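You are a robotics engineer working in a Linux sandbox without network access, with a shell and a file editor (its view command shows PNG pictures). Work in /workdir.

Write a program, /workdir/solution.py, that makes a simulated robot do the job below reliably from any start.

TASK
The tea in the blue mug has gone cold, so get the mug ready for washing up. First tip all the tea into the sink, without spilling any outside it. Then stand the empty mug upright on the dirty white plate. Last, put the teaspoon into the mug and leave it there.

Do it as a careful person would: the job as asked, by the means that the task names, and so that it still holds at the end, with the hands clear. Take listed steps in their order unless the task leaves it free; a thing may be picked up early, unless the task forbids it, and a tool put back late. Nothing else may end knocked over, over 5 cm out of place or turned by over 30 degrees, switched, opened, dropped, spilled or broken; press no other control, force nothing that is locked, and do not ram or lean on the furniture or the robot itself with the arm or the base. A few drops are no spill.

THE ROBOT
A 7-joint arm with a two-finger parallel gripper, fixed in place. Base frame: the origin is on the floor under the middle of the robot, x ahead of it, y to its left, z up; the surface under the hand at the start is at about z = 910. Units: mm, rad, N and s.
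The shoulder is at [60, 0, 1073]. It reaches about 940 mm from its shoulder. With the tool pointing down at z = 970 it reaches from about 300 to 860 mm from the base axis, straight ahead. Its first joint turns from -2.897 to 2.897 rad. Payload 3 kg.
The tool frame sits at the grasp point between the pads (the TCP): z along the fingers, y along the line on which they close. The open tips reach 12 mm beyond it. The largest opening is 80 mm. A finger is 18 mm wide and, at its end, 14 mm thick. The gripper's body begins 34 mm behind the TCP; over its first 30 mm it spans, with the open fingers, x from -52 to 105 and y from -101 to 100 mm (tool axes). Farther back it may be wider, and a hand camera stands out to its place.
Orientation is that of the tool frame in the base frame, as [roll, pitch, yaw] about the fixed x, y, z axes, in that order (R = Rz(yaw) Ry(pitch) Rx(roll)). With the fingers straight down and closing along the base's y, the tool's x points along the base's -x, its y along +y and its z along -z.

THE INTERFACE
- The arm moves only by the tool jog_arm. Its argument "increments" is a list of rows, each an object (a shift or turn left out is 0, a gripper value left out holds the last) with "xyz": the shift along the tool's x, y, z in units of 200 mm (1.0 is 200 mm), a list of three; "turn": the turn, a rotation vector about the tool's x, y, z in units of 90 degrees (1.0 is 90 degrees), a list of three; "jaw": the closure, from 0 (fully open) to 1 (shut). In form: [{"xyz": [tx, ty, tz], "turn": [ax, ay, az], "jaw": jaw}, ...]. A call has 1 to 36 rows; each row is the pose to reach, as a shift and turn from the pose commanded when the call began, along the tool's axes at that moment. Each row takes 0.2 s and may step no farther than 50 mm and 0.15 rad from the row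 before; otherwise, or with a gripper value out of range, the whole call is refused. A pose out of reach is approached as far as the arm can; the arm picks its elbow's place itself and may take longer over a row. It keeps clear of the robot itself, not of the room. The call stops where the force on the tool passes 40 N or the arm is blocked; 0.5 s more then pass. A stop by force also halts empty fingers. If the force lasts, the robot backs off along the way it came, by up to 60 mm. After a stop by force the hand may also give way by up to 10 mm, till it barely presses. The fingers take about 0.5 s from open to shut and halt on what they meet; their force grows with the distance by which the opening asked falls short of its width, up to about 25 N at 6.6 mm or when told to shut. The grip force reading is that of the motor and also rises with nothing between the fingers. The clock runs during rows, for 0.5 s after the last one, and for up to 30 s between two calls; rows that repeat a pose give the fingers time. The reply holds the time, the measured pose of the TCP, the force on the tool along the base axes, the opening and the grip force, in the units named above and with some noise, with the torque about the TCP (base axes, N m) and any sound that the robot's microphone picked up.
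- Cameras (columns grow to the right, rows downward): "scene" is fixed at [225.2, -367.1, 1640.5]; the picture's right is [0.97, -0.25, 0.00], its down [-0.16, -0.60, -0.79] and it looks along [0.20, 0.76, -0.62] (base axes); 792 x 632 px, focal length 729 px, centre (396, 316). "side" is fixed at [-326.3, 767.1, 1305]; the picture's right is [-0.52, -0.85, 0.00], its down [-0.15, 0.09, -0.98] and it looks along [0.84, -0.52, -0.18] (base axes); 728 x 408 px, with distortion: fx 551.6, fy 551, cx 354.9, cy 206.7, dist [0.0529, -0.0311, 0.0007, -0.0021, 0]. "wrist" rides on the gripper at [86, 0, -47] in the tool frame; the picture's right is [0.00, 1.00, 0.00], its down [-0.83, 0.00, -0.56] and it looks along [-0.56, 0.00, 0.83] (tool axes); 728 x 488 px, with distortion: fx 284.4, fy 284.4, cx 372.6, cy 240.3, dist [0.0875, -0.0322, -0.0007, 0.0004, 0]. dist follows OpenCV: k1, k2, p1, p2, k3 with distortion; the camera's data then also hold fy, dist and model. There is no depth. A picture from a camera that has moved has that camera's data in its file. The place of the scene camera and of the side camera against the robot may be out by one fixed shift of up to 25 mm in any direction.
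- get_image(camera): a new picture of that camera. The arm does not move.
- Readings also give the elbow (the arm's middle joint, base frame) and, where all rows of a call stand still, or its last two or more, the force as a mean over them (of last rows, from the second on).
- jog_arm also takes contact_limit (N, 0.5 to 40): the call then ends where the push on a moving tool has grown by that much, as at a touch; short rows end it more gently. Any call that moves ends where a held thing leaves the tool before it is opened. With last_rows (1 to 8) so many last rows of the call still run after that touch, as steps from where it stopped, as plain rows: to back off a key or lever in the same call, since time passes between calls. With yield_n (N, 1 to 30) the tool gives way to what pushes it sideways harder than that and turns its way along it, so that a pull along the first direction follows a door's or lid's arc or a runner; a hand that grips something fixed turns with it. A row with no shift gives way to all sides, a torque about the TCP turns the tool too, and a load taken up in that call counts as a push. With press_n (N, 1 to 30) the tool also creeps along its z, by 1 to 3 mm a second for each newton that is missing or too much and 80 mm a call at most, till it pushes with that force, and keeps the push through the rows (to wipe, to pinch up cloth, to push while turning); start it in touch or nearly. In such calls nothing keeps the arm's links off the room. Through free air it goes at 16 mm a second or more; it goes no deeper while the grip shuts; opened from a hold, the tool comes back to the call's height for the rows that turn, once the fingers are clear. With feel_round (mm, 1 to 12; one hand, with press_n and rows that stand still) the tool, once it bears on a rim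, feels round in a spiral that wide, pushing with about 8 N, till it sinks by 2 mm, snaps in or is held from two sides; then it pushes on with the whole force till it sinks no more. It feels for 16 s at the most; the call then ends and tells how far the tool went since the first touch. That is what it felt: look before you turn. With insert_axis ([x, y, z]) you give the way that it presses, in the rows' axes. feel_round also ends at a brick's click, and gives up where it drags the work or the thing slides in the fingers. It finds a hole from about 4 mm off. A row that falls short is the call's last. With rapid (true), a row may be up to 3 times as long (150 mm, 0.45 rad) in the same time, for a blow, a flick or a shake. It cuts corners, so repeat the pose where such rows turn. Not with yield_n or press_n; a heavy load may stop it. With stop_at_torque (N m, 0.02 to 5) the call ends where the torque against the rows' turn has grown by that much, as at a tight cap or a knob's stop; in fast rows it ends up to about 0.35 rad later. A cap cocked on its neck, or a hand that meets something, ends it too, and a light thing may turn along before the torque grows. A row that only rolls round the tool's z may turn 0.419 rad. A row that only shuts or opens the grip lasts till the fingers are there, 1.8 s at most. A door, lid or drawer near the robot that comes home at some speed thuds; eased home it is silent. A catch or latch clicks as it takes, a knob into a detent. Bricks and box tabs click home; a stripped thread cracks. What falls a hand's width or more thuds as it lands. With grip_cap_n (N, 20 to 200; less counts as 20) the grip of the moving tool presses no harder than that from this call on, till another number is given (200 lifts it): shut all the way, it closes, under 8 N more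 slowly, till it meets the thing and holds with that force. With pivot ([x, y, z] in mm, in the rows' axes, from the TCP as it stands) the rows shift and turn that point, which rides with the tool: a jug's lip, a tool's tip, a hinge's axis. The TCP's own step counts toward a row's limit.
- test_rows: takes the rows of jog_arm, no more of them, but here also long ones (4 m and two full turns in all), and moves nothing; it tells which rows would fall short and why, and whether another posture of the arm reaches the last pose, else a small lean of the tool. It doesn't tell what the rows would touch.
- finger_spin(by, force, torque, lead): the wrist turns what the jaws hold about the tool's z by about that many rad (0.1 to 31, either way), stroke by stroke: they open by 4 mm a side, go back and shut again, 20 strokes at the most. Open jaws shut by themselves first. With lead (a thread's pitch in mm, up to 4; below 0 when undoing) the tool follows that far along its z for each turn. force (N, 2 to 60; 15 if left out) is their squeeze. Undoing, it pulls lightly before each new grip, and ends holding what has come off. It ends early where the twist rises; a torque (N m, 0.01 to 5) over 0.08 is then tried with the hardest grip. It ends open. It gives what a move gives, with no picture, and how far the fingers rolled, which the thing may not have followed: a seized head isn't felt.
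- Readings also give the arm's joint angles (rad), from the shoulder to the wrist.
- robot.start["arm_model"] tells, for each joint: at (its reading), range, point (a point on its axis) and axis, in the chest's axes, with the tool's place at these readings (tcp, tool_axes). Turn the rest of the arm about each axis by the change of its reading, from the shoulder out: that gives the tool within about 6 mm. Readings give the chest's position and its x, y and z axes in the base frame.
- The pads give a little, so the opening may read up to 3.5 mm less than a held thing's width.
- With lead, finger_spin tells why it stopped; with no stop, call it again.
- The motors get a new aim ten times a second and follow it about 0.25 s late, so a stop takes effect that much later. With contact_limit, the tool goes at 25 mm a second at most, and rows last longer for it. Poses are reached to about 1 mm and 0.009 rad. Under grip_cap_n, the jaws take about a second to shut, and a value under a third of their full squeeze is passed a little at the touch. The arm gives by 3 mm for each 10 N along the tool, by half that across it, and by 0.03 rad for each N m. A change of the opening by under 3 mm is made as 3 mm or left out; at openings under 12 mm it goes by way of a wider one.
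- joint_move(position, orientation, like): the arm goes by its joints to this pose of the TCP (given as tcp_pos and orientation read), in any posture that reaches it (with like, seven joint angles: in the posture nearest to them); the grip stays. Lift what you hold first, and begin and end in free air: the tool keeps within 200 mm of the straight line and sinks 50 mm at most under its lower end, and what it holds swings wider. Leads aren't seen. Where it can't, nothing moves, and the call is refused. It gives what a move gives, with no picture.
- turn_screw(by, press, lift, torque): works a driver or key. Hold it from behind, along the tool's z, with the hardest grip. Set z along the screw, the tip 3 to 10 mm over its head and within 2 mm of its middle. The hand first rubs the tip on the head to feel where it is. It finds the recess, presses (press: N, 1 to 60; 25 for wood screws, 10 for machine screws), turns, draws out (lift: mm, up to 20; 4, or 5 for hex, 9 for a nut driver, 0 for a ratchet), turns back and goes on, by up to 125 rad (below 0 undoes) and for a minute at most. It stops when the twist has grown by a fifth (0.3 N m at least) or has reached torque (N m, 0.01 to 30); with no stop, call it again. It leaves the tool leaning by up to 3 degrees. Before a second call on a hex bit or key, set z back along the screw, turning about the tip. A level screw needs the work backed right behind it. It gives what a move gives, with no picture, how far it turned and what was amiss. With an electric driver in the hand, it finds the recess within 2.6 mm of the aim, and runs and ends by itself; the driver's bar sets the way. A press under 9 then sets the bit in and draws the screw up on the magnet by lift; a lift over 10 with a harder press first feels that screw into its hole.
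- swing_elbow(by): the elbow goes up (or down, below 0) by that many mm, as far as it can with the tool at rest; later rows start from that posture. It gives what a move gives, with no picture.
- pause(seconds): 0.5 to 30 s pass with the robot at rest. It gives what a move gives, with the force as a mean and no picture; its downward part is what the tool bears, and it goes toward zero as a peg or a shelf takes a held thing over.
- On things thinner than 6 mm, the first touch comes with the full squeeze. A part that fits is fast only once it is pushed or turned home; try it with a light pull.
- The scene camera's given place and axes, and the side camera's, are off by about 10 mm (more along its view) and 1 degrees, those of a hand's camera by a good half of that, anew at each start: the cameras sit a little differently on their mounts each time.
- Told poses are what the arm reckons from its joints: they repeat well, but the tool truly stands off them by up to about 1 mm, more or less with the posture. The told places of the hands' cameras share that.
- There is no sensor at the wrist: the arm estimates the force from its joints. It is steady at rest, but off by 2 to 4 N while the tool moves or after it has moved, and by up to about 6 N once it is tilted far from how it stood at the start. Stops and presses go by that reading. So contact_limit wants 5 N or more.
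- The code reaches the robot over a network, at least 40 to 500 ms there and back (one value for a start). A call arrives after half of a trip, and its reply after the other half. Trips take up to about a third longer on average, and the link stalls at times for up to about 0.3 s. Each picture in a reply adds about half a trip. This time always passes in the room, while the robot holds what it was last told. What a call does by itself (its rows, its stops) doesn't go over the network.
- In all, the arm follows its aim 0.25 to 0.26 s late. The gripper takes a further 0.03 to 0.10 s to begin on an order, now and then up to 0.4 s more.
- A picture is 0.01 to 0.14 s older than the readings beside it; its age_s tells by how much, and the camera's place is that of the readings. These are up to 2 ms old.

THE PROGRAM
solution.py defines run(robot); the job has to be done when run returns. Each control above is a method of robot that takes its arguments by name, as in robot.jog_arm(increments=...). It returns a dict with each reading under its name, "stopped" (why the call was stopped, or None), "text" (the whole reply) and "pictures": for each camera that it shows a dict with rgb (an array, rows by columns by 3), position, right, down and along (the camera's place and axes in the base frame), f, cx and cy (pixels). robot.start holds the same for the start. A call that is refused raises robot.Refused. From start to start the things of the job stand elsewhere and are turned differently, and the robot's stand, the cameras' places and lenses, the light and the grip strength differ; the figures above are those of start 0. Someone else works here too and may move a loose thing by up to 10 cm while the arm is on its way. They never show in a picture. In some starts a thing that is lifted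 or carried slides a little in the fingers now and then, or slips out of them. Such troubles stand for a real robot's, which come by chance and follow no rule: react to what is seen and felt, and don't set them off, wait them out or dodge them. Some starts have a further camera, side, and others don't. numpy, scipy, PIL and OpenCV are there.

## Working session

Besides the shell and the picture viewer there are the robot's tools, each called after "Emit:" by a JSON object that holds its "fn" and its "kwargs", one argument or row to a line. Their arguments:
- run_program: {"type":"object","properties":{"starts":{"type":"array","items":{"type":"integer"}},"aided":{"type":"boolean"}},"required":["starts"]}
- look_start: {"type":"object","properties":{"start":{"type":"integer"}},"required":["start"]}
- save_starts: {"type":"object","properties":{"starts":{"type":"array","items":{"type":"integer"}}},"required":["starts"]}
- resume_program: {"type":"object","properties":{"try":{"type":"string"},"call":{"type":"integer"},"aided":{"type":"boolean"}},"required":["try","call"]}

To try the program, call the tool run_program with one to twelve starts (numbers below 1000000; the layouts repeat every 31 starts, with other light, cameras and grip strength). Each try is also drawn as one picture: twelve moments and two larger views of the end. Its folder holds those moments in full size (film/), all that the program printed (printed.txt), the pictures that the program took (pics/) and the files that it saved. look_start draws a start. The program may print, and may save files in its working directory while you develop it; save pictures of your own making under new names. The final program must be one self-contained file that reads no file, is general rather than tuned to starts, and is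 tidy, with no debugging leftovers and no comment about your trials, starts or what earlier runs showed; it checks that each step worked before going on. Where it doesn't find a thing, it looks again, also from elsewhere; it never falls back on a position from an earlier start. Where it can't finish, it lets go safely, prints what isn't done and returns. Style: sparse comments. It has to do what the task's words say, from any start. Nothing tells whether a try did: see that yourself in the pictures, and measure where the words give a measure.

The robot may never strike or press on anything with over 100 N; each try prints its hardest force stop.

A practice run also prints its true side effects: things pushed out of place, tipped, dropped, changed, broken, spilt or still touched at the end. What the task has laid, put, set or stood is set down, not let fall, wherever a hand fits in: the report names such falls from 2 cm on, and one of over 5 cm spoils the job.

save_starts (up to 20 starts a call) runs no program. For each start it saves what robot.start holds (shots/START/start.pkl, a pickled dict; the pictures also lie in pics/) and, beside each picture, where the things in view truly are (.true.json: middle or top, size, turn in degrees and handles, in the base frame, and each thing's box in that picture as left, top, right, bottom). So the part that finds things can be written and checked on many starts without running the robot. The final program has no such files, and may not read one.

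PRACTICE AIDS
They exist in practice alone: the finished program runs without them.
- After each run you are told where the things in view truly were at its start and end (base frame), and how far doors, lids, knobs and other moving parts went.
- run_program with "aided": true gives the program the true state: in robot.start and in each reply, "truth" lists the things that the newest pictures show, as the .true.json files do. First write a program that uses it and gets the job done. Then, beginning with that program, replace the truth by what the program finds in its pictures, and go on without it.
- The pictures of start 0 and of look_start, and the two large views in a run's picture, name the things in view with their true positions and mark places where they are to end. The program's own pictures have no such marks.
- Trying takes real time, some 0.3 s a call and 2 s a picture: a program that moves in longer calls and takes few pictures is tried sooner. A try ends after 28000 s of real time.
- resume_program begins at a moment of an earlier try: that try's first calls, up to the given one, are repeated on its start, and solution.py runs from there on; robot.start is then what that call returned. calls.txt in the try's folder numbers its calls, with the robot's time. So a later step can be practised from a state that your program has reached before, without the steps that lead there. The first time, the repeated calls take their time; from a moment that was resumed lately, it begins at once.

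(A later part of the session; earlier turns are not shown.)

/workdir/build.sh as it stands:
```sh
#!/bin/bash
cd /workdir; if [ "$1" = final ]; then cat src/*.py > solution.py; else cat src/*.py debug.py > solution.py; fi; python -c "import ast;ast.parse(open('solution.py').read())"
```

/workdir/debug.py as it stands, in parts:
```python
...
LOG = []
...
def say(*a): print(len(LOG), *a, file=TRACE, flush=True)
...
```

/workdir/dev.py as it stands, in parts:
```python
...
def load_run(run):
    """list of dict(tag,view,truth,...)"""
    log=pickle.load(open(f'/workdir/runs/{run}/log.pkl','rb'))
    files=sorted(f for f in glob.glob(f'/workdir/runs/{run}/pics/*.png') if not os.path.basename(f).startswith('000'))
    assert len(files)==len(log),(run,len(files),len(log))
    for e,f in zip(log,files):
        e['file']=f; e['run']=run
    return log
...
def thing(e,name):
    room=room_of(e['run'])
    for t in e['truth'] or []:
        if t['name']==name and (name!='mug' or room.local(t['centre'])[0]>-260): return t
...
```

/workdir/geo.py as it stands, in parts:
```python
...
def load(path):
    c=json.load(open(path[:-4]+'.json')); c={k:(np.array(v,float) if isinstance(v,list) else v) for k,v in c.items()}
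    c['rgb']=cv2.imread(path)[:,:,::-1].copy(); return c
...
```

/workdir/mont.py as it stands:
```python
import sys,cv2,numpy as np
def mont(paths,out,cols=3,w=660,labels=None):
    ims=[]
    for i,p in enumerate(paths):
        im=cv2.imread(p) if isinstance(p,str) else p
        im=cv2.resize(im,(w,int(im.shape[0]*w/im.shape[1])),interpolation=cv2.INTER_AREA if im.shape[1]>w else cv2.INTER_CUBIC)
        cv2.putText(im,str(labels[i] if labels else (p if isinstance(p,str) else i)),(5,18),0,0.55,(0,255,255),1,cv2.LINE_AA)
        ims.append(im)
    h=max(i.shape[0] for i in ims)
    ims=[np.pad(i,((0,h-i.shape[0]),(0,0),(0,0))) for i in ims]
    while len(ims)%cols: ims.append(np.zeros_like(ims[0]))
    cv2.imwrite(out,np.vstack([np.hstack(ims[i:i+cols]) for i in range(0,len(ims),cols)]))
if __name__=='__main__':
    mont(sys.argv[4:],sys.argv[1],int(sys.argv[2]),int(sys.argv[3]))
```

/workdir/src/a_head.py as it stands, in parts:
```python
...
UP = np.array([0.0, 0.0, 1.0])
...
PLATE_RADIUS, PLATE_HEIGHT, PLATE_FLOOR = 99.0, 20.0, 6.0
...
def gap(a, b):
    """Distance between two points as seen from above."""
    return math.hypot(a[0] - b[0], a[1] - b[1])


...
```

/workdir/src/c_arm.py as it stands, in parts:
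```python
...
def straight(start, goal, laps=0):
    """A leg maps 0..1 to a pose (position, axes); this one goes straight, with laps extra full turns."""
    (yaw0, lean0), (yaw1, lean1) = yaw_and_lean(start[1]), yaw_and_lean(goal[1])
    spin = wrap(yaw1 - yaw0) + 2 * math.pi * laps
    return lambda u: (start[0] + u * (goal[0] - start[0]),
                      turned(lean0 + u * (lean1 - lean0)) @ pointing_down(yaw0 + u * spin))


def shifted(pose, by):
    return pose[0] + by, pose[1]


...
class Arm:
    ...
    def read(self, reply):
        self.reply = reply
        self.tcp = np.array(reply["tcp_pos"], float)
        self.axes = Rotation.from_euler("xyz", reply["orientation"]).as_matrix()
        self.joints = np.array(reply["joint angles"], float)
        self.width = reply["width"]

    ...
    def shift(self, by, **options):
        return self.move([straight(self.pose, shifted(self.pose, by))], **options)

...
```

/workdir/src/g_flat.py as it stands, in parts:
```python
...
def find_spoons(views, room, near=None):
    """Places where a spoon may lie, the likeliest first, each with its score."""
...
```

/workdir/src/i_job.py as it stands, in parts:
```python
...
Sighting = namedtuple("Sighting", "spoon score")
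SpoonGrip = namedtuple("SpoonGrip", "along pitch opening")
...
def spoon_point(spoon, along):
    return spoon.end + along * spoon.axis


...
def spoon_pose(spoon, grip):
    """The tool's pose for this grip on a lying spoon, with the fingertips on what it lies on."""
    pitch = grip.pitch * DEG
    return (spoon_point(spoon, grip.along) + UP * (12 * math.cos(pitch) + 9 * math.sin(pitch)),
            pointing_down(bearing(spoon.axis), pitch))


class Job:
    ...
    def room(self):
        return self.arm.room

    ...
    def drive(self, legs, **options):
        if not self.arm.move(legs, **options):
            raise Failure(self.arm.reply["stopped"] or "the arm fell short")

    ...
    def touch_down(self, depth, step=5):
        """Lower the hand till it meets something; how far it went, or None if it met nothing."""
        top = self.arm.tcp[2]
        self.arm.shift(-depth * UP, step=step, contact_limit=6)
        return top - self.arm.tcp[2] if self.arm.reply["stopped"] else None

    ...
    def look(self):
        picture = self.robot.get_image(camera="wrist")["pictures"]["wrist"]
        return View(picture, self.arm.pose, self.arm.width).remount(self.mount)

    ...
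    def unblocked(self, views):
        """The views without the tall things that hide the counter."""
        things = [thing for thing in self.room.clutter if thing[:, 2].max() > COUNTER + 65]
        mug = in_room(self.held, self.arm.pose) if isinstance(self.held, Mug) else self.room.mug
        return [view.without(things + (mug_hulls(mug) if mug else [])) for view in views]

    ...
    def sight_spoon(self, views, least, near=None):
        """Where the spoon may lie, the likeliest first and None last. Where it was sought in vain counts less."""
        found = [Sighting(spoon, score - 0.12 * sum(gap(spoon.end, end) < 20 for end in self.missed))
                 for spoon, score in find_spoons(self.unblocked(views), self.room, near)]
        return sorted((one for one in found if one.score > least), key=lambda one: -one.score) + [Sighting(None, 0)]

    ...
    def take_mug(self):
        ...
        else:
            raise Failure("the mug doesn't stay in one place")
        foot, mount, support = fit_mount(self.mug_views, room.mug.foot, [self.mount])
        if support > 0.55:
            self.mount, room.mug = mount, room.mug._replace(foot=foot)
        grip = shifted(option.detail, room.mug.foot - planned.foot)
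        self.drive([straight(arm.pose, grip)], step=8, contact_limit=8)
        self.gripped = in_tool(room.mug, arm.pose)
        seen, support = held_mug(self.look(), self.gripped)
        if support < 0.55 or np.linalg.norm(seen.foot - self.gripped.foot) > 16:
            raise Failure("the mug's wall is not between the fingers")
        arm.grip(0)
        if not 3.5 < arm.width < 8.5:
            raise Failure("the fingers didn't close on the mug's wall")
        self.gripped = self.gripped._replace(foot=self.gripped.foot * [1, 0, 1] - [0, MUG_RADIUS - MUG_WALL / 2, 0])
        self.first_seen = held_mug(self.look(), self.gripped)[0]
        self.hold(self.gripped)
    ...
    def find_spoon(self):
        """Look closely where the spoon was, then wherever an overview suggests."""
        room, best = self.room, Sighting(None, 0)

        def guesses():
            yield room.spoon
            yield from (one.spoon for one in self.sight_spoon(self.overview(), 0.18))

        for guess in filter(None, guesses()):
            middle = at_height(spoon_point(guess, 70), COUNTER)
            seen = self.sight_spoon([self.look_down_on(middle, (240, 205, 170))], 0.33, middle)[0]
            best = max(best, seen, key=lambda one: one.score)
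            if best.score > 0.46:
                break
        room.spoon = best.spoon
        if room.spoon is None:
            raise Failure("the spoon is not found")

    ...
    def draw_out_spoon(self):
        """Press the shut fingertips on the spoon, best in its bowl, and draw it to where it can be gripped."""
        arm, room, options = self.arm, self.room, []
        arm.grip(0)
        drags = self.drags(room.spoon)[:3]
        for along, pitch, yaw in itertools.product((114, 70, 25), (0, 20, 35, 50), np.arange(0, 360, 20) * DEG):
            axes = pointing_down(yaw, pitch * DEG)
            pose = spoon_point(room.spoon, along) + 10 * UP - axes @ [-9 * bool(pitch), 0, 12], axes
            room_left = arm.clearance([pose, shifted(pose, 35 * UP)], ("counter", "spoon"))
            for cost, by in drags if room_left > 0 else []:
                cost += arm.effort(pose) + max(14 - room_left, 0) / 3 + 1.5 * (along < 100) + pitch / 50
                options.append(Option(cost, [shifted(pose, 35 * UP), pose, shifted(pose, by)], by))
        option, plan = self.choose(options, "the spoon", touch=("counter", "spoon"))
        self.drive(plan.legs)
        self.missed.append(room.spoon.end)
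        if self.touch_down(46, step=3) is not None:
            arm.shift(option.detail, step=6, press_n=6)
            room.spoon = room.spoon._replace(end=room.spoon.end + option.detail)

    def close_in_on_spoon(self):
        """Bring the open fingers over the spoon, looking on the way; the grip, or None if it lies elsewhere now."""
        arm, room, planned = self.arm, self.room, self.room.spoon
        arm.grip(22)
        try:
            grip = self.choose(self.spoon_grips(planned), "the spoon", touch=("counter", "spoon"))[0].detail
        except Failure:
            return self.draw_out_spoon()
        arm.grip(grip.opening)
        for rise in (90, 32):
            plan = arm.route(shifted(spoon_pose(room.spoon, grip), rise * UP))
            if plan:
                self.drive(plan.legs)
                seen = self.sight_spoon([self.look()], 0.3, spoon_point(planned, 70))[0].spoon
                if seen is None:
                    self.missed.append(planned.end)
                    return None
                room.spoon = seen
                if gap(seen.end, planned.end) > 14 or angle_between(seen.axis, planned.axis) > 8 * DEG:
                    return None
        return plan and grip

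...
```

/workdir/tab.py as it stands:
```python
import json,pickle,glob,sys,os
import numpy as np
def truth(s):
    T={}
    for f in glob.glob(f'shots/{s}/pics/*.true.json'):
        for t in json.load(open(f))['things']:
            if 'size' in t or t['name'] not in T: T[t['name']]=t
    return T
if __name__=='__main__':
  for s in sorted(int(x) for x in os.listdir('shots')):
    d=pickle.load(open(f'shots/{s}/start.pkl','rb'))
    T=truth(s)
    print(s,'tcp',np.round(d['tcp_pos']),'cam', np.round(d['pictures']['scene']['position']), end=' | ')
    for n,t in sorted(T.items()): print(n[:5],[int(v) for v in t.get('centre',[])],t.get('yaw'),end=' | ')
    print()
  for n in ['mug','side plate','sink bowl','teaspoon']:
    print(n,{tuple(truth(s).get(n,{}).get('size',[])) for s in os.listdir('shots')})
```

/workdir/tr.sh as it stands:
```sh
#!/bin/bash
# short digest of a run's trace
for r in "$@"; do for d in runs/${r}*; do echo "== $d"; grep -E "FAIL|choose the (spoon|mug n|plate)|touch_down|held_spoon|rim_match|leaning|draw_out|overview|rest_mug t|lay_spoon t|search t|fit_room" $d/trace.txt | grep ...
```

```bash
cd /workdir && sed -n '/26 take_spoon/,/37 *choose the spoon/p' runs/020_start12/trace.txt; python t_fs.py 020_12:30,32,33,37; sed -n 68,80p runs/020_start12/calls.txt;  python - <<'E'
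from dev import *
for r,ks in (('020_start12',(30,31,32,33,37)),('020_start9',(39,40))):
    L=load_run(r)
    for k in ks: e=L[k-1]; t=thing(e,'teaspoon'); print(k,e['joints'].round(2).tolist(),t and (t['centre'],t['yaw']))
print(pickle.load(open('runs/020_start9/model.pkl','rb'))['arm_model']['range'])
E
```

```text
26 take_spoon t 130.9
26 find_spoon t 130.9
26 overview t 130.9
29     find_spoons [475.4 595.9 910. ] -144 0.49; [394.9 546.2 910. ] 30 0.28;
29    choose a view from above n=16 cost 0.3 legs 2 clear 13  0s
30     find_spoons [471.6 594.8 910. ] -141 0.86; [409.5 532.4 910. ] 51 0.33;
30  FAIL in choose no clear way to the spoon tcp [321.4 132.  161.5] w 22.1
30 draw_out_spoon t 159.8
30    choose the spoon n=24 cost 1.3 legs 2 clear 12  0s
30    touch_down 44.10000000000002 z 924.9 14s
30  FAIL in take_spoon the arm fell short tcp [315.5 -33.8  64.9] w 0.0
30 free_hand t 190.5
30 inspect t 192.5
30    choose a view from above n=50 cost 0.1 legs 1 clear 65  0s
31     standing_mug [564.9 244.2 916. ] 0.97
31     find_plate [566.7 246.6 910. ] 0.90
31     leaning_spoon -0.00
31 take_spoon t 195.3
31 find_spoon t 195.3
31    choose a view from above n=57 cost 0.0 legs 1 clear 67  0s
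32     find_spoons [466.4 530.1 910. ] -126 0.50; [514.9 320.9 910. ] 27 0.25;
32  FAIL in choose no clear way to the spoon tcp [304.2 -33.5 161.4] w 22.1
32 draw_out_spoon t 202.2
32    choose the spoon n=246 cost -2.5 legs 1 clear 22  0s
32    touch_down 34.60000000000002 z 933.0 10s
32 find_spoon t 216.1
32    choose a view from above n=56 cost 0.0 legs 1 clear 66  0s
33     find_spoons [421.8 490.9 910. ] -126 0.46; [362.5 414.4 910. ] 45 0.24;
33 overview t 218.0
36     find_spoons [419.1 491.1 910. ] -126 0.59; [639.4 633.  910. ] -180 0.28;
36    choose a view from above n=56 cost 0.0 legs 2 clear 15  0s
37     find_spoons [420.9 490.  910. ] -129 1.00; [484.9 287.9 910. ] 45 0.26;
37    choose the spoon n=6 cost 1.2 legs 2 clear 16 SpoonGrip(along=42, pitch=12, opening=32) 0s
68 156.6 s jog_arm
69 156.7 s get_image
70 159.8 s jog_arm
71 161.5 s jog_arm
72 167.7 s jog_arm
73 173.1 s jog_arm
74 175.7 s jog_arm
75 181.7 s jog_arm
76 188.7 s jog_arm
77 190.5 s jog_arm
78 192.5 s jog_arm
79 195.3 s jog_arm
80 195.4 s get_image
30 [0.56, 0.73, 0.4, 1.07, 0.17, 1.46, 1.38] ([472.0, 596.0, 917.0], -140.0)
31 [0.38, -0.24, 0.13, 2.4, -0.32, 0.61, -2.4] ([468.0, 528.0, 917.0], -129.0)
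32 [0.64, -0.09, 0.36, 2.3, -0.3, 0.56, -2.44] ([468.0, 528.0, 917.0], -129.0)
33 [0.58, -0.08, 0.4, 2.29, -0.3, 0.55, -2.46] ([421.0, 490.0, 917.0], -129.0)
37 [0.67, 0.64, 0.3, 1.13, -0.01, 1.8, 0.43] ([421.0, 490.0, 917.0], -129.0)
39 [0.26, -0.81, 0.35, 2.89, 0.73, 0.29, -0.56] ([419.0, 193.0, 1102.0], -151.0)
40 [-0.28, -0.15, 0.74, 2.09, 0.06, 1.6, -0.11] ([414.0, 190.0, 985.0], -152.0)
[[-2.86234, 2.86234], [-1.72788, 1.72788], [-2.86234, 2.86234], [0.10472, 3.03687], [-2.86234, 2.86234], [-0.57596, 3.12414], [-3.64774, 2.07694]]
```

View /workdir/v/pic.png

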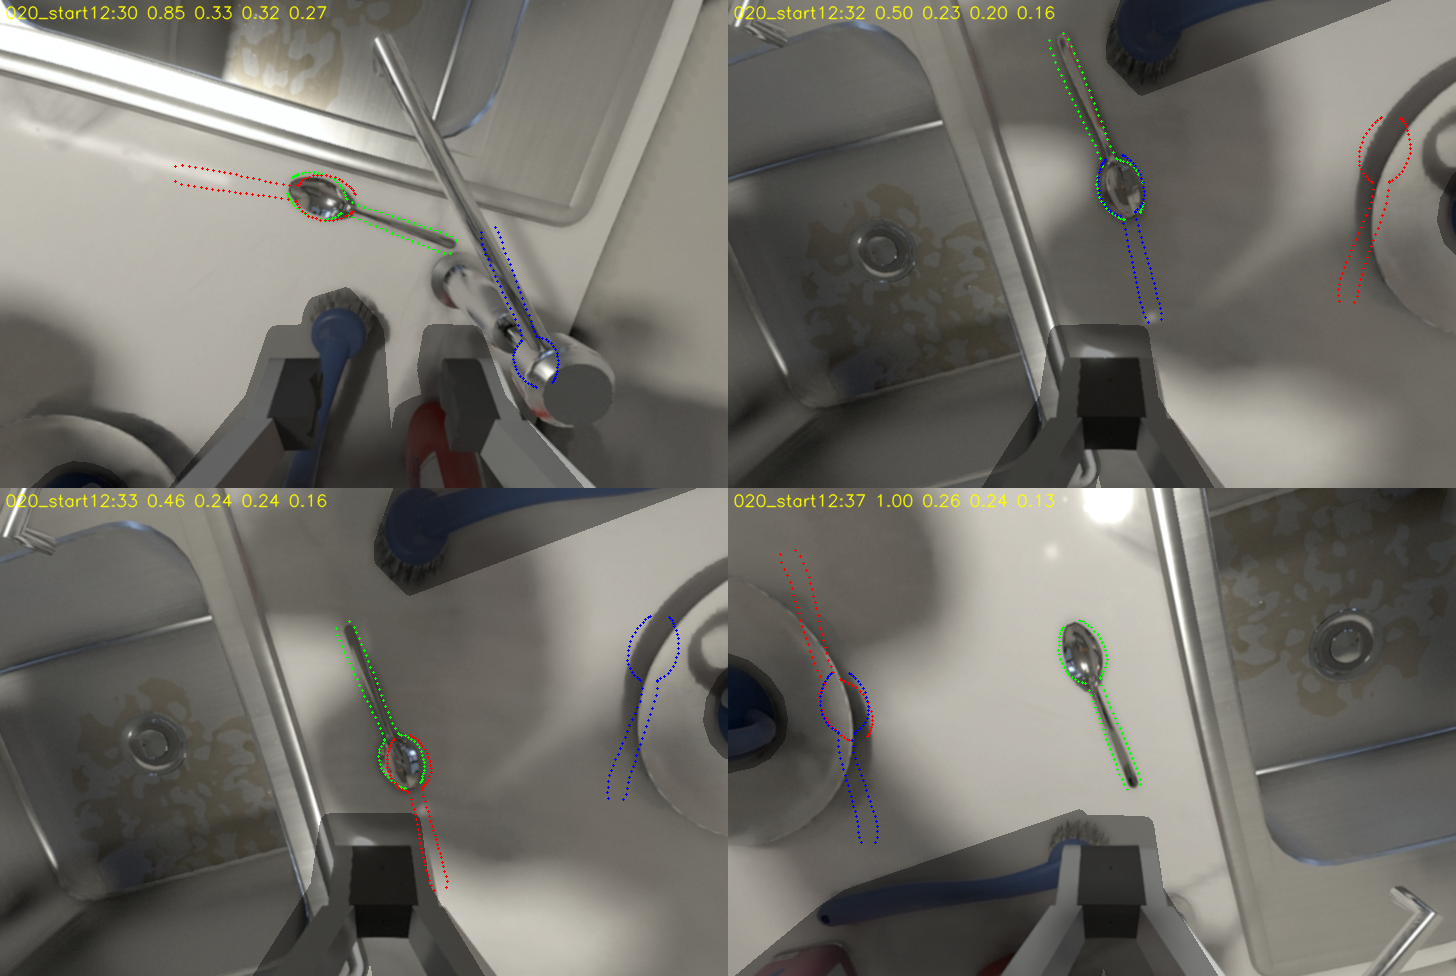

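```bash
cd /workdir && python - <<'E'
p='src/i_job.py'; s=open(p).read()
s=s.replace('''        if self.touch_down(46, step=3) is not None:
''','''        lowered = self.touch_down(43, step=3)
        if lowered is not None and lowered < 42:
''').replace('itertools.product((114, 70, 25), (0, 20, 35, 50)','itertools.product((114, 70), (0, 20, 35, 50)')
s=s.replace('''        """Where the spoon may lie, the likeliest first and None last. Where it was sought in vain counts less."""
        found = [Sighting(spoon, score - 0.12 * sum(gap(spoon.end, end) < 20 for end in self.missed))
                 for spoon, score in find_spoons(self.unblocked(views), self.room, near)]
        return''','''        """Where the spoon may lie, the likeliest first and None last."""
        found = []
        for spoon, score in find_spoons(self.unblocked(views), self.room, near):
            among_shadows = gap(spoon_point(spoon, 117), self.room.plate) < PLATE_RADIUS + 15
            found.append(Sighting(spoon, score - 0.08 * among_shadows - 0.12 * sum(gap(spoon.end, end) < 20 for end in self.missed)))
        return''')
s=s.replace('(240, 205, 170))], 0.33, middle)[0]','(240, 205, 170))], 0.28, middle)[0]').replace('if best.score > 0.46:','if best.score > 0.38:').replace('self.sight_spoon([self.look()], 0.3,','self.sight_spoon([self.look()], 0.26,')
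open(p,'w').write(s)
E
cat >> debug.py <<'E'
_move = Arm.move
def move(self, legs, **k):
    ok = _move(self, legs, **k)
    if not ok and not ('contact_limit' in k and self.reply['stopped']):
        say('   SHORT', k, 'goal', legs[-1](1)[0], 'tcp', self.tcp, self.joints.round(2).tolist(), '|', ' / '.join(l for l in self.reply['text'].split('\n') if ':' not in l[:16] or 'stop' in l or 'short' in l)[:400])
    return ok
Arm.move = move
E
sed -i 's/"FAIL|/"FAIL|SHORT|/; s/cut -c1-130/cut -c1-${W:-130}/' tr.sh; ./build.sh
```

```text
(no output)
```

Emit:
{"fn": "run_program", "kwargs": {
  "starts": [0,1,2,3,7,10,11,13,14,15,17,18],
  "aided": true
}}

```text
start 0: the program ran to its end; ended at 197 s after 84 calls; force stops 0; side effects: none; picture: runs/021_start0/film.png
truly, at the start (base frame, mm): mug middle [370.0, 218.0, 957.0], turned 144.0 degrees; sink bowl middle [293.0, 673.0, 752.0], turned -45.0 degrees; side plate middle [564.0, 139.0, 920.0], turned 45.0 degrees; teaspoon middle [602.0, 324.0, 917.0], turned 110.0 degrees
truly, at the end (base frame, mm): mug middle [581.0, 137.0, 964.0], turned -14.0 degrees; sink bowl middle [293.0, 673.0, 752.0], turned -45.0 degrees; side plate middle [564.0, 139.0, 920.0], turned 45.0 degrees; teaspoon middle [581.0, 145.0, 985.0], turned -165.0 degrees; steel milk jug middle [677.0, -58.0, 965.0], turned -145.0 degrees; lid middle [867.0, 103.0, 1111.0], turned -40.0 degrees; long life milk carton middle [867.0, 103.0, 1011.0], turned -40.0 degrees; dish brush middle [707.0, 424.0, 930.0], turned 135.0 degrees; lid middle [867.0, 358.0, 1017.0], turned -45.0 degrees; tea tin middle [867.0, 358.0, 966.0], turned -45.0 degrees; washing-up liquid middle [775.0, 506.0, 1022.0], turned -35.0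 degrees; soap pump middle [630.0, 595.0, 1037.0], slid to -0.0 (shut 0.0, open 13.0)
truly, parts that move: tap spout turns from 0 (shut) to 60 (open) degrees: 0 at the start, 0 to 0 on the way, 0 at the end; soap pump slides from 0 (shut) to 13 (open) mm: -0 at the start, -0 to -0 on the way, -0 at the end; tap lever turns from 0 (shut) to 40 (open) degrees: 0 at the start, 0 to 0 on the way, 0 at the end

start 1: the program ran to its end; ended at 266 s after 114 calls; force stops 0; side effects: none; picture: runs/021_start1/film.png
truly, at the start (base frame, mm): mug middle [324.0, 435.0, 957.0], turned 45.0 degrees; sink bowl middle [257.0, 779.0, 752.0], turned -45.0 degrees; side plate middle [477.0, 282.0, 920.0], turned -78.0 degrees; teaspoon middle [445.0, 537.0, 917.0], turned -164.0 degrees
truly, at the end (base frame, mm): mug middle [592.0, 272.0, 964.0], turned 6.0 degrees; sink bowl middle [257.0, 779.0, 752.0], turned -45.0 degrees; side plate middle [573.0, 268.0, 920.0], turned -79.0 degrees; teaspoon middle [589.0, 279.0, 985.0], turned -151.0 degrees; steel milk jug middle [636.0, 43.0, 965.0], turned -145.0 degrees; lid middle [832.0, 209.0, 1111.0], turned -40.0 degrees; long life milk carton middle [832.0, 209.0, 1011.0], turned -40.0 degrees; lid middle [832.0, 464.0, 1017.0], turned -45.0 degrees; dish brush middle [672.0, 530.0, 930.0], turned 135.0 degrees; tea tin middle [832.0, 464.0, 966.0], turned -45.0 degrees
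truly, parts that move: tap spout turns from 0 (shut) to 60 (open) degrees: 0 at the start, 0 to 0 on the way, 0 at the end; soap pump slides from 0 (shut) to 13 (open) mm: -0 at the start, -0 to -0 on the way, -0 at the end; tap lever turns from 0 (shut) to 40 (open) degrees: 0 at the start, 0 to 0 on the way, 0 at the end
Setback: the mug slid in the fingers

start 2: the program ran to its end; ended at 210 s after 94 calls; force stops 0; side effects: none; picture: runs/021_start2/film.png
truly, at the start (base frame, mm): mug middle [407.0, 446.0, 957.0], turned 45.0 degrees; sink bowl middle [257.0, 708.0, 752.0], turned -45.0 degrees; side plate middle [523.0, 130.0, 920.0], turned 153.0 degrees; teaspoon middle [508.0, 382.0, 917.0], turned -128.0 degrees
truly, at the end (base frame, mm): mug middle [541.0, 130.0, 964.0], turned -6.0 degrees; sink bowl middle [257.0, 708.0, 752.0], turned -45.0 degrees; side plate middle [523.0, 130.0, 920.0], turned 153.0 degrees; teaspoon middle [540.0, 136.0, 985.0], turned -167.0 degrees; steel milk jug middle [718.0, 54.0, 965.0], turned -145.0 degrees; lid middle [832.0, 139.0, 1111.0], turned -40.0 degrees; long life milk carton middle [832.0, 139.0, 1011.0], turned -40.0 degrees
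truly, parts that move: tap spout turns from 0 (shut) to 60 (open) degrees: 0 at the start, 0 to 0 on the way, 0 at the end; soap pump slides from 0 (shut) to 13 (open) mm: -0 at the start, -0 to -0 on the way, -0 at the end; tap lever turns from 0 (shut) to 40 (open) degrees: 0 at the start, 0 to 0 on the way, 0 at the end; left service counter cupboard door turns from 0 (shut) to 94 (open) degrees: 0 at the start, 0 to 0 on the way, 0 at the end

start 3: the program ran to its end; ended at 207 s after 84 calls; force stops 0; side effects: none; picture: runs/021_start3/film.png
truly, at the start (base frame, mm): mug middle [305.0, 301.0, 957.0], turned -127.0 degrees; sink bowl middle [222.0, 673.0, 752.0], turned -45.0 degrees; side plate middle [503.0, 129.0, 920.0], turned 43.0 degrees; teaspoon middle [385.0, 228.0, 917.0], turned -143.0 degrees; soap pump middle [559.0, 595.0, 1037.0], slid to -0.0 (shut 0.0, open 13.0)
truly, at the end (base frame, mm): mug middle [520.0, 136.0, 964.0], turned 33.0 degrees; sink bowl middle [222.0, 673.0, 752.0], turned -45.0 degrees; side plate middle [503.0, 129.0, 920.0], turned 43.0 degrees; teaspoon middle [522.0, 130.0, 985.0], turned -165.0 degrees; steel milk jug middle [595.0, -69.0, 965.0], turned -145.0 degrees; lid middle [796.0, 103.0, 1111.0], turned -40.0 degrees; long life milk carton middle [796.0, 103.0, 1011.0], turned -40.0 degrees; lid middle [796.0, 358.0, 1017.0], turned -45.0 degrees; dish brush middle [636.0, 424.0, 930.0], turned 135.0 degrees; tea tin middle [796.0, 358.0, 966.0], turned -45.0 degrees; washing-up liquid middle [704.0, 506.0, 1022.0], turned -35.0 degrees
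truly, parts that move: soap pump slides from 0 (shut) to 13 (open) mm: -0 at the start, -0 to -0 on the way, -0 at the end; tap spout turns from 0 (shut) to 60 (open) degrees: 0 at the start, 0 to 0 on the way, 0 at the end; tap lever turns from 0 (shut) to 40 (open) degrees: 0 at the start, 0 to 0 on the way, 0 at the end; left service counter cupboard door turns from 0 (shut) to 94 (open) degrees: 0 at the start, 0 to 0 on the way, 0 at the end

start 7: the program ran to its end; ended at 373 s after 197 calls; force stops 0; side effects: none; picture: runs/021_start7/film.png
truly, at the start (base frame, mm): mug middle [373.0, 228.0, 957.0], turned -22.0 degrees; sink bowl middle [257.0, 637.0, 752.0], turned -45.0 degrees; side plate middle [549.0, 66.0, 920.0], turned 90.0 degrees; teaspoon middle [580.0, 344.0, 917.0], turned 166.0 degrees; steel milk jug middle [735.0, -90.0, 965.0], turned -145.0 degrees; lid middle [832.0, 68.0, 1111.0], turned -40.0 degrees
truly, at the end (base frame, mm): mug middle [567.0, 60.0, 964.0], turned -27.0 degrees; sink bowl middle [257.0, 637.0, 752.0], turned -45.0 degrees; side plate middle [549.0, 66.0, 920.0], turned 90.0 degrees; teaspoon middle [570.0, 58.0, 987.0], turned 150.0 degrees; lid middle [832.0, 68.0, 1111.0], turned -40.0 degrees; steel milk jug middle [735.0, -90.0, 965.0], turned -145.0 degrees; long life milk carton middle [832.0, 68.0, 1011.0], turned -40.0 degrees; lid middle [832.0, 322.0, 1017.0], turned -45.0 degrees
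truly, parts that move: tap spout turns from 0 (shut) to 60 (open) degrees: 0 at the start, 0 to 0 on the way, 0 at the end; soap pump slides from 0 (shut) to 13 (open) mm: -0 at the start, -0 to -0 on the way, -0 at the end; tap lever turns from 0 (shut) to 40 (open) degrees: 0 at the start, 0 to 0 on the way, 0 at the end
Setback: the mug slid in the fingers
Setback: the mug slid in the fingers
Setback: the mug slid in the fingers
Setback: the mug slid in the fingers
Setback: the mug slid in the fingers

start 10: the program ran to its end; ended at 203 s after 85 calls; force stops 0; side effects: none; picture: runs/021_start10/film.png
truly, at the start (base frame, mm): mug middle [384.0, 394.0, 957.0], turned -163.0 degrees; sink bowl middle [222.0, 673.0, 752.0], turned -45.0 degrees; side plate middle [613.0, 173.0, 920.0], turned 38.0 degrees; teaspoon middle [442.0, 289.0, 917.0], turned 30.0 degrees; tap spout middle [332.0, 783.0, 1182.0], turned to 0.0 degrees (shut 0.0, open 60.0)
truly, at the end (base frame, mm): mug middle [631.0, 177.0, 964.0], turned 17.0 degrees; sink bowl middle [222.0, 673.0, 752.0], turned -45.0 degrees; side plate middle [613.0, 173.0, 920.0], turned 38.0 degrees; teaspoon middle [631.0, 176.0, 985.0], turned -166.0 degrees; lid middle [796.0, 103.0, 1111.0], turned -40.0 degrees; long life milk carton middle [796.0, 103.0, 1011.0], turned -40.0 degrees; lid middle [796.0, 358.0, 1017.0], turned -45.0 degrees; tea tin middle [796.0, 358.0, 966.0], turned -45.0 degrees; dish brush middle [636.0, 424.0, 930.0], turned 135.0 degrees; steel milk jug middle [690.0, -45.0, 965.0], turned -145.0 degrees; washing-up liquid middle [704.0, 506.0, 1022.0], turned -35.0 degrees; soap pump middle [559.0, 595.0, 1037.0], slid to -0.0 (shut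 0.0, open 13.0)
truly, parts that move: tap spout turns from 0 (shut) to 60 (open) degrees: 0 at the start, 0 to 0 on the way, 0 at the end; soap pump slides from 0 (shut) to 13 (open) mm: -0 at the start, -0 to -0 on the way, -0 at the end; tap lever turns from 0 (shut) to 40 (open) degrees: 0 at the start, 0 to 0 on the way, 0 at the end; left service counter cupboard door turns from 0 (shut) to 94 (open) degrees: 0 at the start, 0 to 0 on the way, 0 at the end

start 11: the program ran to its end; ended at 232 s after 84 calls; force stops 0; side effects: none; picture: runs/021_start11/film.png
truly, at the start (base frame, mm): mug middle [298.0, 323.0, 957.0], turned 148.0 degrees; sink bowl middle [222.0, 673.0, 752.0], turned -45.0 degrees; side plate middle [444.0, 187.0, 920.0], turned 130.0 degrees; teaspoon middle [482.0, 390.0, 917.0], turned -26.0 degrees; lid middle [796.0, 103.0, 1111.0], turned -40.0 degrees; long life milk carton middle [796.0, 103.0, 1011.0], turned -40.0 degrees; steel milk jug middle [606.0, -58.0, 965.0], turned -145.0 degrees
truly, at the end (base frame, mm): mug middle [463.0, 187.0, 964.0], turned -5.0 degrees; sink bowl middle [222.0, 673.0, 752.0], turned -45.0 degrees; side plate middle [444.0, 187.0, 920.0], turned 130.0 degrees; teaspoon middle [461.0, 197.0, 985.0], turned -151.0 degrees; steel milk jug middle [606.0, -58.0, 965.0], turned -145.0 degrees; dish brush middle [636.0, 424.0, 930.0], turned 135.0 degrees; lid middle [796.0, 103.0, 1111.0], turned -40.0 degrees; long life milk carton middle [796.0, 103.0, 1011.0], turned -40.0 degrees; lid middle [796.0, 358.0, 1017.0], turned -45.0 degrees; tea tin middle [796.0, 358.0, 966.0], turned -45.0 degrees; washing-up liquid middle [704.0, 506.0, 1022.0], turned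 -35.0 degrees; soap pump middle [559.0, 595.0, 1037.0], slid to -0.0 (shut 0.0, open 13.0)
truly, parts that move: tap spout turns from 0 (shut) to 60 (open) degrees: 0 at the start, 0 to 0 on the way, 0 at the end; soap pump slides from 0 (shut) to 13 (open) mm: -0 at the start, -0 to -0 on the way, -0 at the end; tap lever turns from 0 (shut) to 40 (open) degrees: 0 at the start, 0 to 0 on the way, 0 at the end

start 13: the program ran to its end; ended at 276 s after 124 calls; force stops 0; side effects: none; picture: runs/021_start13/film.png
truly, at the start (base frame, mm): mug middle [278.0, 259.0, 957.0], turned -15.0 degrees; sink bowl middle [222.0, 673.0, 752.0], turned -45.0 degrees; side plate middle [504.0, 162.0, 920.0], turned 71.0 degrees; teaspoon middle [552.0, 378.0, 917.0], turned 124.0 degrees
truly, at the end (base frame, mm): mug middle [520.0, 154.0, 964.0], turned -30.0 degrees; sink bowl middle [222.0, 673.0, 752.0], turned -45.0 degrees; side plate middle [504.0, 162.0, 920.0], turned 71.0 degrees; teaspoon middle [523.0, 167.0, 986.0], turned -158.0 degrees; lid middle [796.0, 103.0, 1111.0], turned -40.0 degrees; steel milk jug middle [697.0, 32.0, 965.0], turned -145.0 degrees; long life milk carton middle [796.0, 103.0, 1011.0], turned -40.0 degrees; lid middle [796.0, 358.0, 1017.0], turned -45.0 degrees; dish brush middle [636.0, 424.0, 930.0], turned 135.0 degrees; tea tin middle [796.0, 358.0, 966.0], turned -45.0 degrees
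truly, parts that move: tap spout turns from 0 (shut) to 60 (open) degrees: 0 at the start, 0 to 0 on the way, 0 at the end; soap pump slides from 0 (shut) to 13 (open) mm: -0 at the start, -0 to -0 on the way, -0 at the end; tap lever turns from 0 (shut) to 40 (open) degrees: 0 at the start, 0 to 0 on the way, 0 at the end
Setback: stopped in row 4: the held thing left the tool; the commanded pose is now the measured one
Setback: stopped in row 4: the held thing left the tool; the commanded pose is now the measured one

start 14: the program ran to its end; ended at 226 s after 92 calls; force stops 0; side effects: none; picture: runs/021_start14/film.png
truly, at the start (base frame, mm): mug middle [596.0, 398.0, 957.0], turned 117.0 degrees; sink bowl middle [328.0, 637.0, 752.0], turned -45.0 degrees; side plate middle [499.0, 165.0, 920.0], turned -42.0 degrees; teaspoon middle [432.0, 337.0, 917.0], turned 19.0 degrees
truly, at the end (base frame, mm): mug middle [513.0, 173.0, 964.0], turned 23.0 degrees; sink bowl middle [328.0, 637.0, 752.0], turned -45.0 degrees; side plate middle [499.0, 165.0, 920.0], turned -41.0 degrees; teaspoon middle [515.0, 168.0, 985.0], turned -166.0 degrees; steel milk jug middle [740.0, -66.0, 965.0], turned -145.0 degrees; lid middle [902.0, 68.0, 1111.0], turned -40.0 degrees; dish brush middle [742.0, 389.0, 930.0], turned 135.0 degrees; long life milk carton middle [902.0, 68.0, 1011.0], turned -40.0 degrees
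truly, parts that move: tap spout turns from 0 (shut) to 60 (open) degrees: 0 at the start, 0 to 0 on the way, 0 at the end; soap pump slides from 0 (shut) to 13 (open) mm: -0 at the start, -0 to -0 on the way, -0 at the end; tap lever turns from 0 (shut) to 40 (open) degrees: 0 at the start, 0 to 0 on the way, 0 at the end

start 15: the program ran to its end; ended at 213 s after 84 calls; force stops 1, the hardest at 40 N; side effects: none; picture: runs/021_start15/film.png
truly, at the start (base frame, mm): mug middle [321.0, 351.0, 957.0], turned 145.0 degrees; sink bowl middle [257.0, 779.0, 752.0], turned -45.0 degrees; side plate middle [561.0, 257.0, 920.0], turned -83.0 degrees; teaspoon middle [483.0, 496.0, 917.0], turned 42.0 degrees
truly, at the end (base frame, mm): mug middle [578.0, 267.0, 964.0], turned 25.0 degrees; sink bowl middle [257.0, 779.0, 752.0], turned -45.0 degrees; side plate middle [561.0, 257.0, 920.0], turned -83.0 degrees; teaspoon middle [578.0, 270.0, 986.0], turned -152.0 degrees; steel milk jug middle [724.0, 130.0, 965.0], turned -145.0 degrees; lid middle [832.0, 209.0, 1111.0], turned -40.0 degrees; long life milk carton middle [832.0, 209.0, 1011.0], turned -40.0 degrees; lid middle [832.0, 464.0, 1017.0], turned -45.0 degrees; tea tin middle [832.0, 464.0, 966.0], turned -45.0 degrees; dish brush middle [672.0, 530.0, 930.0], turned 135.0 degrees; washing-up liquid middle [740.0, 612.0, 1022.0], turned -35.0 degrees; soap pump middle [594.0, 701.0, 1037.0], slid to -0.0 (shut 0.0, open 13.0)
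truly, parts that move: tap spout turns from 0 (shut) to 60 (open) degrees: 0 at the start, 0 to 0 on the way, 0 at the end; soap pump slides from 0 (shut) to 13 (open) mm: -0 at the start, -0 to -0 on the way, -0 at the end; tap lever turns from 0 (shut) to 40 (open) degrees: 0 at the start, 0 to 0 on the way, 0 at the end

start 17: the program ran to its end; ended at 217 s after 102 calls; force stops 0; side effects: none; picture: runs/021_start17/film.png
truly, at the start (base frame, mm): mug middle [352.0, 290.0, 957.0], turned 141.0 degrees; sink bowl middle [328.0, 708.0, 752.0], turned -45.0 degrees; side plate middle [654.0, 193.0, 920.0], turned -50.0 degrees; teaspoon middle [506.0, 372.0, 917.0], turned 174.0 degrees
truly, at the end (base frame, mm): mug middle [669.0, 202.0, 964.0], turned 28.0 degrees; sink bowl middle [328.0, 708.0, 752.0], turned -45.0 degrees; side plate middle [654.0, 193.0, 920.0], turned -50.0 degrees; teaspoon middle [670.0, 197.0, 985.0], turned -166.0 degrees; steel milk jug middle [723.0, -12.0, 965.0], turned -145.0 degrees; lid middle [902.0, 139.0, 1111.0], turned -40.0 degrees; long life milk carton middle [902.0, 139.0, 1011.0], turned -40.0 degrees; lid middle [902.0, 393.0, 1017.0], turned -45.0 degrees; tea tin middle [902.0, 393.0, 966.0], turned -45.0 degrees; dish brush middle [742.0, 460.0, 930.0], turned 135.0 degrees
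truly, parts that move: tap spout turns from 0 (shut) to 60 (open) degrees: 0 at the start, 0 to 0 on the way, 0 at the end; soap pump slides from 0 (shut) to 13 (open) mm: -0 at the start, -0 to -0 on the way, -0 at the end; tap lever turns from 0 (shut) to 40 (open) degrees: 0 at the start, 0 to 0 on the way, 0 at the end; left service counter cupboard door turns from 0 (shut) to 94 (open) degrees: 0 at the start, 0 to 0 on the way, 0 at the end
Setback: the mug slid in the fingers

start 18: the program ran to its end; ended at 298 s after 137 calls; force stops 0; side effects: none; picture: runs/021_start18/film.png
truly, at the start (base frame, mm): mug middle [413.0, 340.0, 957.0], turned -117.0 degrees; sink bowl middle [257.0, 708.0, 752.0], turned -45.0 degrees; side plate middle [574.0, 203.0, 920.0], turned 7.0 degrees; teaspoon middle [509.0, 483.0, 917.0], turned 133.0 degrees; lid middle [832.0, 138.0, 1111.0], turned -40.0 degrees; steel milk jug middle [724.0, 59.0, 965.0], turned -145.0 degrees; long life milk carton middle [832.0, 138.0, 1011.0], turned -40.0 degrees
truly, at the end (base frame, mm): mug middle [590.0, 206.0, 964.0], turned 16.0 degrees; sink bowl middle [257.0, 708.0, 752.0], turned -45.0 degrees; side plate middle [574.0, 203.0, 920.0], turned 7.0 degrees; teaspoon middle [590.0, 211.0, 986.0], turned -148.0 degrees; lid middle [832.0, 138.0, 1111.0], turned -40.0 degrees; steel milk jug middle [724.0, 59.0, 965.0], turned -145.0 degrees; long life milk carton middle [832.0, 138.0, 1011.0], turned -40.0 degrees; lid middle [832.0, 393.0, 1017.0], turned -45.0 degrees; tea tin middle [832.0, 393.0, 966.0], turned -45.0 degrees; dish brush middle [672.0, 459.0, 930.0], turned 135.0 degrees
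truly, parts that move: tap spout turns from 0 (shut) to 60 (open) degrees: 0 at the start, 0 to 0 on the way, 0 at the end; soap pump slides from 0 (shut) to 13 (open) mm: -0 at the start, -0 to -0 on the way, -0 at the end; tap lever turns from 0 (shut) to 40 (open) degrees: 0 at the start, 0 to 0 on the way, 0 at the end
Setback: stopped in row 4: the held thing left the tool; the commanded pose is now the measured one
Setback: stopped in row 4: the held thing left the tool; the commanded pose is now the measured one
Setback: stopped in row 4: the held thing left the tool; the commanded pose is now the measured one
```

```bash
cd /workdir && for s in 1 7 17; do echo == $s; grep -E "FAIL|held_mug|rest_mug t|pour t|stand_mug t|touch_down|SHORT|choose (the mug n|a bare)" runs/021_start$s/trace.txt | sed -e 's/  */ /g' -e 's/held_mug//' | grep -B3 -A3 FAIL | grep -v "^--" | cut -c1-100; done; N=40 ./tr.sh 021_start13 021_start18 | grep -v -E "fit_room|leaning|choose the (mug|plate)"; ./tr.sh 021_start15; grep -h SHORT runs/021*/trace.txt | cut -c1-330
```

```text
== 1
18  [-0.6 2.2 8.8] [ 0.5 -1.6] 0.99 w4.3
19  [-1. 2. 7.1] [ 0.6 -1.5] 0.91 w4.3
20  [-1. 2. 11.9] [ 1. -1.4] 0.95 w4.3
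20 FAIL in pour the mug slid in the fingers tcp [171.2 -78.7 91.3] w 4.3
20 rest_mug t 119.9
20 choose a bare spot n=162 cost 3.9 legs 3 clear 25 0s
20 touch_down 23.90000000000009 z 987.8 12s
== 7
14  [-1.7 1.8 1.5] [ 1. -1.8] 0.88 w5.8
14 pour t 73.8
15  [ 5. 3.9 15.3] [-5.1 -3. ] 0.92 w5.0
15 FAIL in pour the mug slid in the fingers tcp [ 308.9 -160.5 90.7] w 5.0
15 rest_mug t 78.9
15 choose a bare spot n=179 cost 0.1 legs 1 clear 25 0s
15 touch_down 25.0 z 989.9 9s
24  [-1.6 4.1 2.3] [-1. -3.7] 0.95 w6.0
25  [-1.5 2.8 6.3] [-0.1 -2.5] 0.96 w6.0
26  [-1.5 2.5 10.4] [ 0.3 -2.1] 0.98 w5.8
26 FAIL in pour the mug slid in the fingers tcp [171.4 -80. 90.4] w 5.8
26 rest_mug t 126.1
26 choose a bare spot n=179 cost 3.5 legs 1 clear 25 0s
26 touch_down 21.700000000000045 z 988.0 8s
31  [ 0.1 -0.1 -1.6] [ 0.9 -0.1] 0.92 w36.5
32  [ 0.4 0.5 -1.1] [ 0.6 -0.6] 0.96 w5.0
33  [ 3.9 -0.5 11.2] [-2.7 0.2] 0.85 w13.0
33 FAIL in take_mug the mug slid in the fingers tcp [346.3 -92.4 93.3] w 13.0
33 rest_mug t 156.6
33 choose a bare spot n=180 cost 0.3 legs 1 clear 25 0s
33 touch_down 24.5 z 988.2 9s
47  [1. 1.5 5.3] [-0.5 -1.3] 0.93 w5.0
48  [1.6 1.6 6. ] [-1. -1.4] 0.93 w5.0
49  [1.4 1.7 6.4] [-1. -1.5] 1.00 w4.5
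49 FAIL in stand_mug the mug slid in the fingers tcp [ 604.6 -163.5 98.6] w 4.5
49 rest_mug t 231.4
49 choose a bare spot n=130 cost 3.1 legs 2 clear 8 0s
49 touch_down 25.299999999999955 z 980.5 9s
53  [-0.1 0.2 -1. ] [ 0.5 -0.3] 0.99 w36.5
54  [ 0.6 1. -0.8] [ 0.4 -0.9] 1.00 w5.0
55  [6.6 1. 9.5] [-3.8 -0.9] 0.98 w5.0
55 FAIL in take_mug the mug slid in the fingers tcp [471.7 -82.9 90.4] w 5.0
55 rest_mug t 258.3
55 choose a bare spot n=160 cost 0.3 legs 1 clear 25 0s
55 touch_down 24.5 z 985.3 8s
== 17
21  [-0.9 3.2 8.2] [ 0.1 -2.5] 0.94 w4.4
22  [0.2 3.9 9.4] [-0.7 -3. ] 0.98 w4.4
23  [ 0.8 2.7 15. ] [-1. -1.9] 0.94 w4.4
23 FAIL in stand_mug the mug slid in the fingers tcp [ 470. -103.4 100.6] w 4.4
23 rest_mug t 125.4
23 choose a bare spot n=145 cost 1.3 legs 1 clear 4 0s
23 touch_down 26.100000000000023 z 989.5 11s
== runs/021_start13
27 touch_down 15.399999999999977 z 984.4
30 choose the spoon n=24 cost 1.1 legs 1 clear 22 (along=42, pitch=25, opening=32)
32 touch_down 17.09999999999991 z 924.7
32 SHORT {'step': 18} goal [567.1 354.2 965.7] tcp [567.2 354. 965.8] [0.65, 0.36, -0.15, 1.88, 0.58, 1.02, 1.15] | joints allow a
32 FAIL in take_spoon stopped in row 4: the held thing left the tool; the commanded pose is now the measured one tcp [467.2 17.7 5
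34 choose the spoon n=24 cost 0.6 legs 1 clear 28 (along=42, pitch=25, opening=32)
36 touch_down 18.299999999999955 z 924.6
37 held_spoon [ 4. 0. -4.5] 0.49 w6.5
37 SHORT {'step': 36} goal [ 525.1 174.3 1131.4] tcp [545.5 314.4 988.2] [0.61, 0.22, -0.15, 2.02, 0.54, 1.03, 1.14] | joints allo
37 FAIL in put_in_spoon stopped in row 4: the held thing left the tool; the commanded pose is now the measured one tcp [479.8 -25.
39 choose the spoon n=22 cost 1.1 legs 1 clear 20 (along=42, pitch=25, opening=32)
41 touch_down 17.5 z 925.0
42 held_spoon [ 2.6 -3.5 -1.2] 0.51 w6.2
43 held_spoon [ 1.1 -5.2 1.9] 0.35 w5.9
43 rim_match 0.6518421617639429
== runs/021_start18
25 touch_down 14.700000000000045 z 985.3
28 choose the spoon n=4 cost 6.8 legs 1 clear 27 (along=42, pitch=12, opening=32)
30 touch_down 18.5 z 924.0
30 SHORT {'step': 18} goal [533.4 462.6 964.9] tcp [533.4 462.3 965. ] [0.36, 0.48, 0.42, 1.74, 0.02, 0.96, 1.56] | joints allow a
30 FAIL in take_spoon stopped in row 4: the held thing left the tool; the commanded pose is now the measured one tcp [370.6 18.4 5
32 choose the spoon n=4 cost 4.5 legs 1 clear 27 (along=34, pitch=12, opening=32)
34 touch_down 17.199999999999932 z 924.1
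34 SHORT {'step': 18} goal [542.2 449.7 965.1] tcp [541.9 449.4 964.8] [0.4, 0.45, 0.34, 1.76, 0.07, 0.93, 1.61] | joints allow a 
34 FAIL in take_spoon stopped in row 4: the held thing left the tool; the commanded pose is now the measured one tcp [385.7 15.3 5
36 choose the spoon n=10 cost 3.8 legs 1 clear 27 (along=42, pitch=12, opening=32)
38 touch_down 17.699999999999932 z 924.1
38 SHORT {'step': 18} goal [539.3 452.5 965.1] tcp [539. 452.3 965.6] [0.49, 0.44, 0.25, 1.77, 0.13, 0.92, 1.62] | joints allow a 
38 FAIL in take_spoon stopped in row 4: the held thing left the tool; the commanded pose is now the measured one tcp [381.6 15.3 5
40 choose the spoon n=18 cost 2.0 legs 1 clear 28 (along=26, pitch=25, opening=32)
42 touch_down 17.899999999999977 z 925.0
43 held_spoon [ 2. 0. -4.6] 0.57 w7.6
44 held_spoon [-2.3 4.4 27.1] 0.42 w7.6
45 held_spoon [-3. 2. 1.7] 0.41 w7.6
46 held_spoon [-3. 2. 1.7] 0.35 w7.6
46 rim_match None
== runs/021_start15
1 fit_room [250. 775.2 910. ] 0.76
9 fit_room [259.9 779.5 910. ] 0.80
9 choose the mug n=17 cost 0.6 legs 1 clear 20
19 choose the plate n=36 cost 0.8 legs 2 clear 14
24 touch_down 15.899999999999977 z 984.0
26 leaning_spoon 0.06
27 choose the spoon n=24 cost 2.4 legs 1 clear 22 (along=42, pitch=25, opening=32)
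29 touch_down 18.0 z 925.0
30 held_spoon [ 2.2 1.7 -5.2] 0.35 w6.4
31 held_spoon [-1. 1.7 -2.9] 0.37 w6.4
31 rim_match None
32 leaning_spoon 0.66
32    SHORT {'step': 18} goal [567.1 354.2 965.7] tcp [567.2 354.  965.8] [0.65, 0.36, -0.15, 1.88, 0.58, 1.02, 1.15] | joints allow a turn about the tool's z of: [0.873, -5.76] / stopped in row 4: the held thing left the tool; the commanded pose is now the measured one
37    SHORT {'step': 36} goal [ 525.1  174.3 1131.4] tcp [545.5 314.4 988.2] [0.61, 0.22, -0.15, 2.02, 0.54, 1.03, 1.14] | joints allow a turn about the tool's z of: [0.873, -4.887] / stopped in row 4: the held thing left the tool; the commanded pose is now the measured one
30    SHORT {'step': 18} goal [533.4 462.6 964.9] tcp [533.4 462.3 965. ] [0.36, 0.48, 0.42, 1.74, 0.02, 0.96, 1.56] | joints allow a turn about the tool's z of: [0.524, -5.76] / stopped in row 4: the held thing left the tool; the commanded pose is now the measured one
34    SHORT {'step': 18} goal [542.2 449.7 965.1] tcp [541.9 449.4 964.8] [0.4, 0.45, 0.34, 1.76, 0.07, 0.93, 1.61] | joints allow a turn about the tool's z of: [0.524, -5.76] / stopped in row 4: the held thing left the tool; the commanded pose is now the measured one
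38    SHORT {'step': 18} goal [539.3 452.5 965.1] tcp [539.  452.3 965.6] [0.49, 0.44, 0.25, 1.77, 0.13, 0.92, 1.62] | joints allow a turn about the tool's z of: [0.524, -5.76] / stopped in row 4: the held thing left the tool; the commanded pose is now the measured one
```

```bash
cd /workdir && cat > ex_grip.py <<'E'
def run(robot):
    job=Job(robot); arm=job.arm; room=job.room
    grip=SpoonGrip(42,12,32)
    room.spoon=job.sight_spoon([job.look()],0.26,spoon_point(room.spoon,70))[0].spoon
    job.drive([straight(arm.pose, shifted(spoon_pose(room.spoon, grip), 18 * UP))], step=10)
    print(job.touch_down(26),arm.tcp); arm.shift(UP); job.look(); print(arm.tcp,arm.reply['force'])
    arm.grip(0); print(arm.tcp,arm.width,arm.reply['gripper_force'],arm.reply['force']); job.look()
    for k in range(7):
        ok=arm.shift(UP*(4 if k<3 else 10),step=18); job.look(); t=[t for t in LOG[-1]['truth'] if t['name']=='teaspoon']
        print(ok,arm.tcp,arm.width,arm.reply['gripper_force'],arm.reply['clock'],t and (t[0]['centre'],t[0].get('foot_top_z')))
E
python resume.py 021_18 30 ex_grip.py
```

```text
resume call ['70', '169.3', 's', 'get_image'] close_in_on_spoon<take_spoon
```

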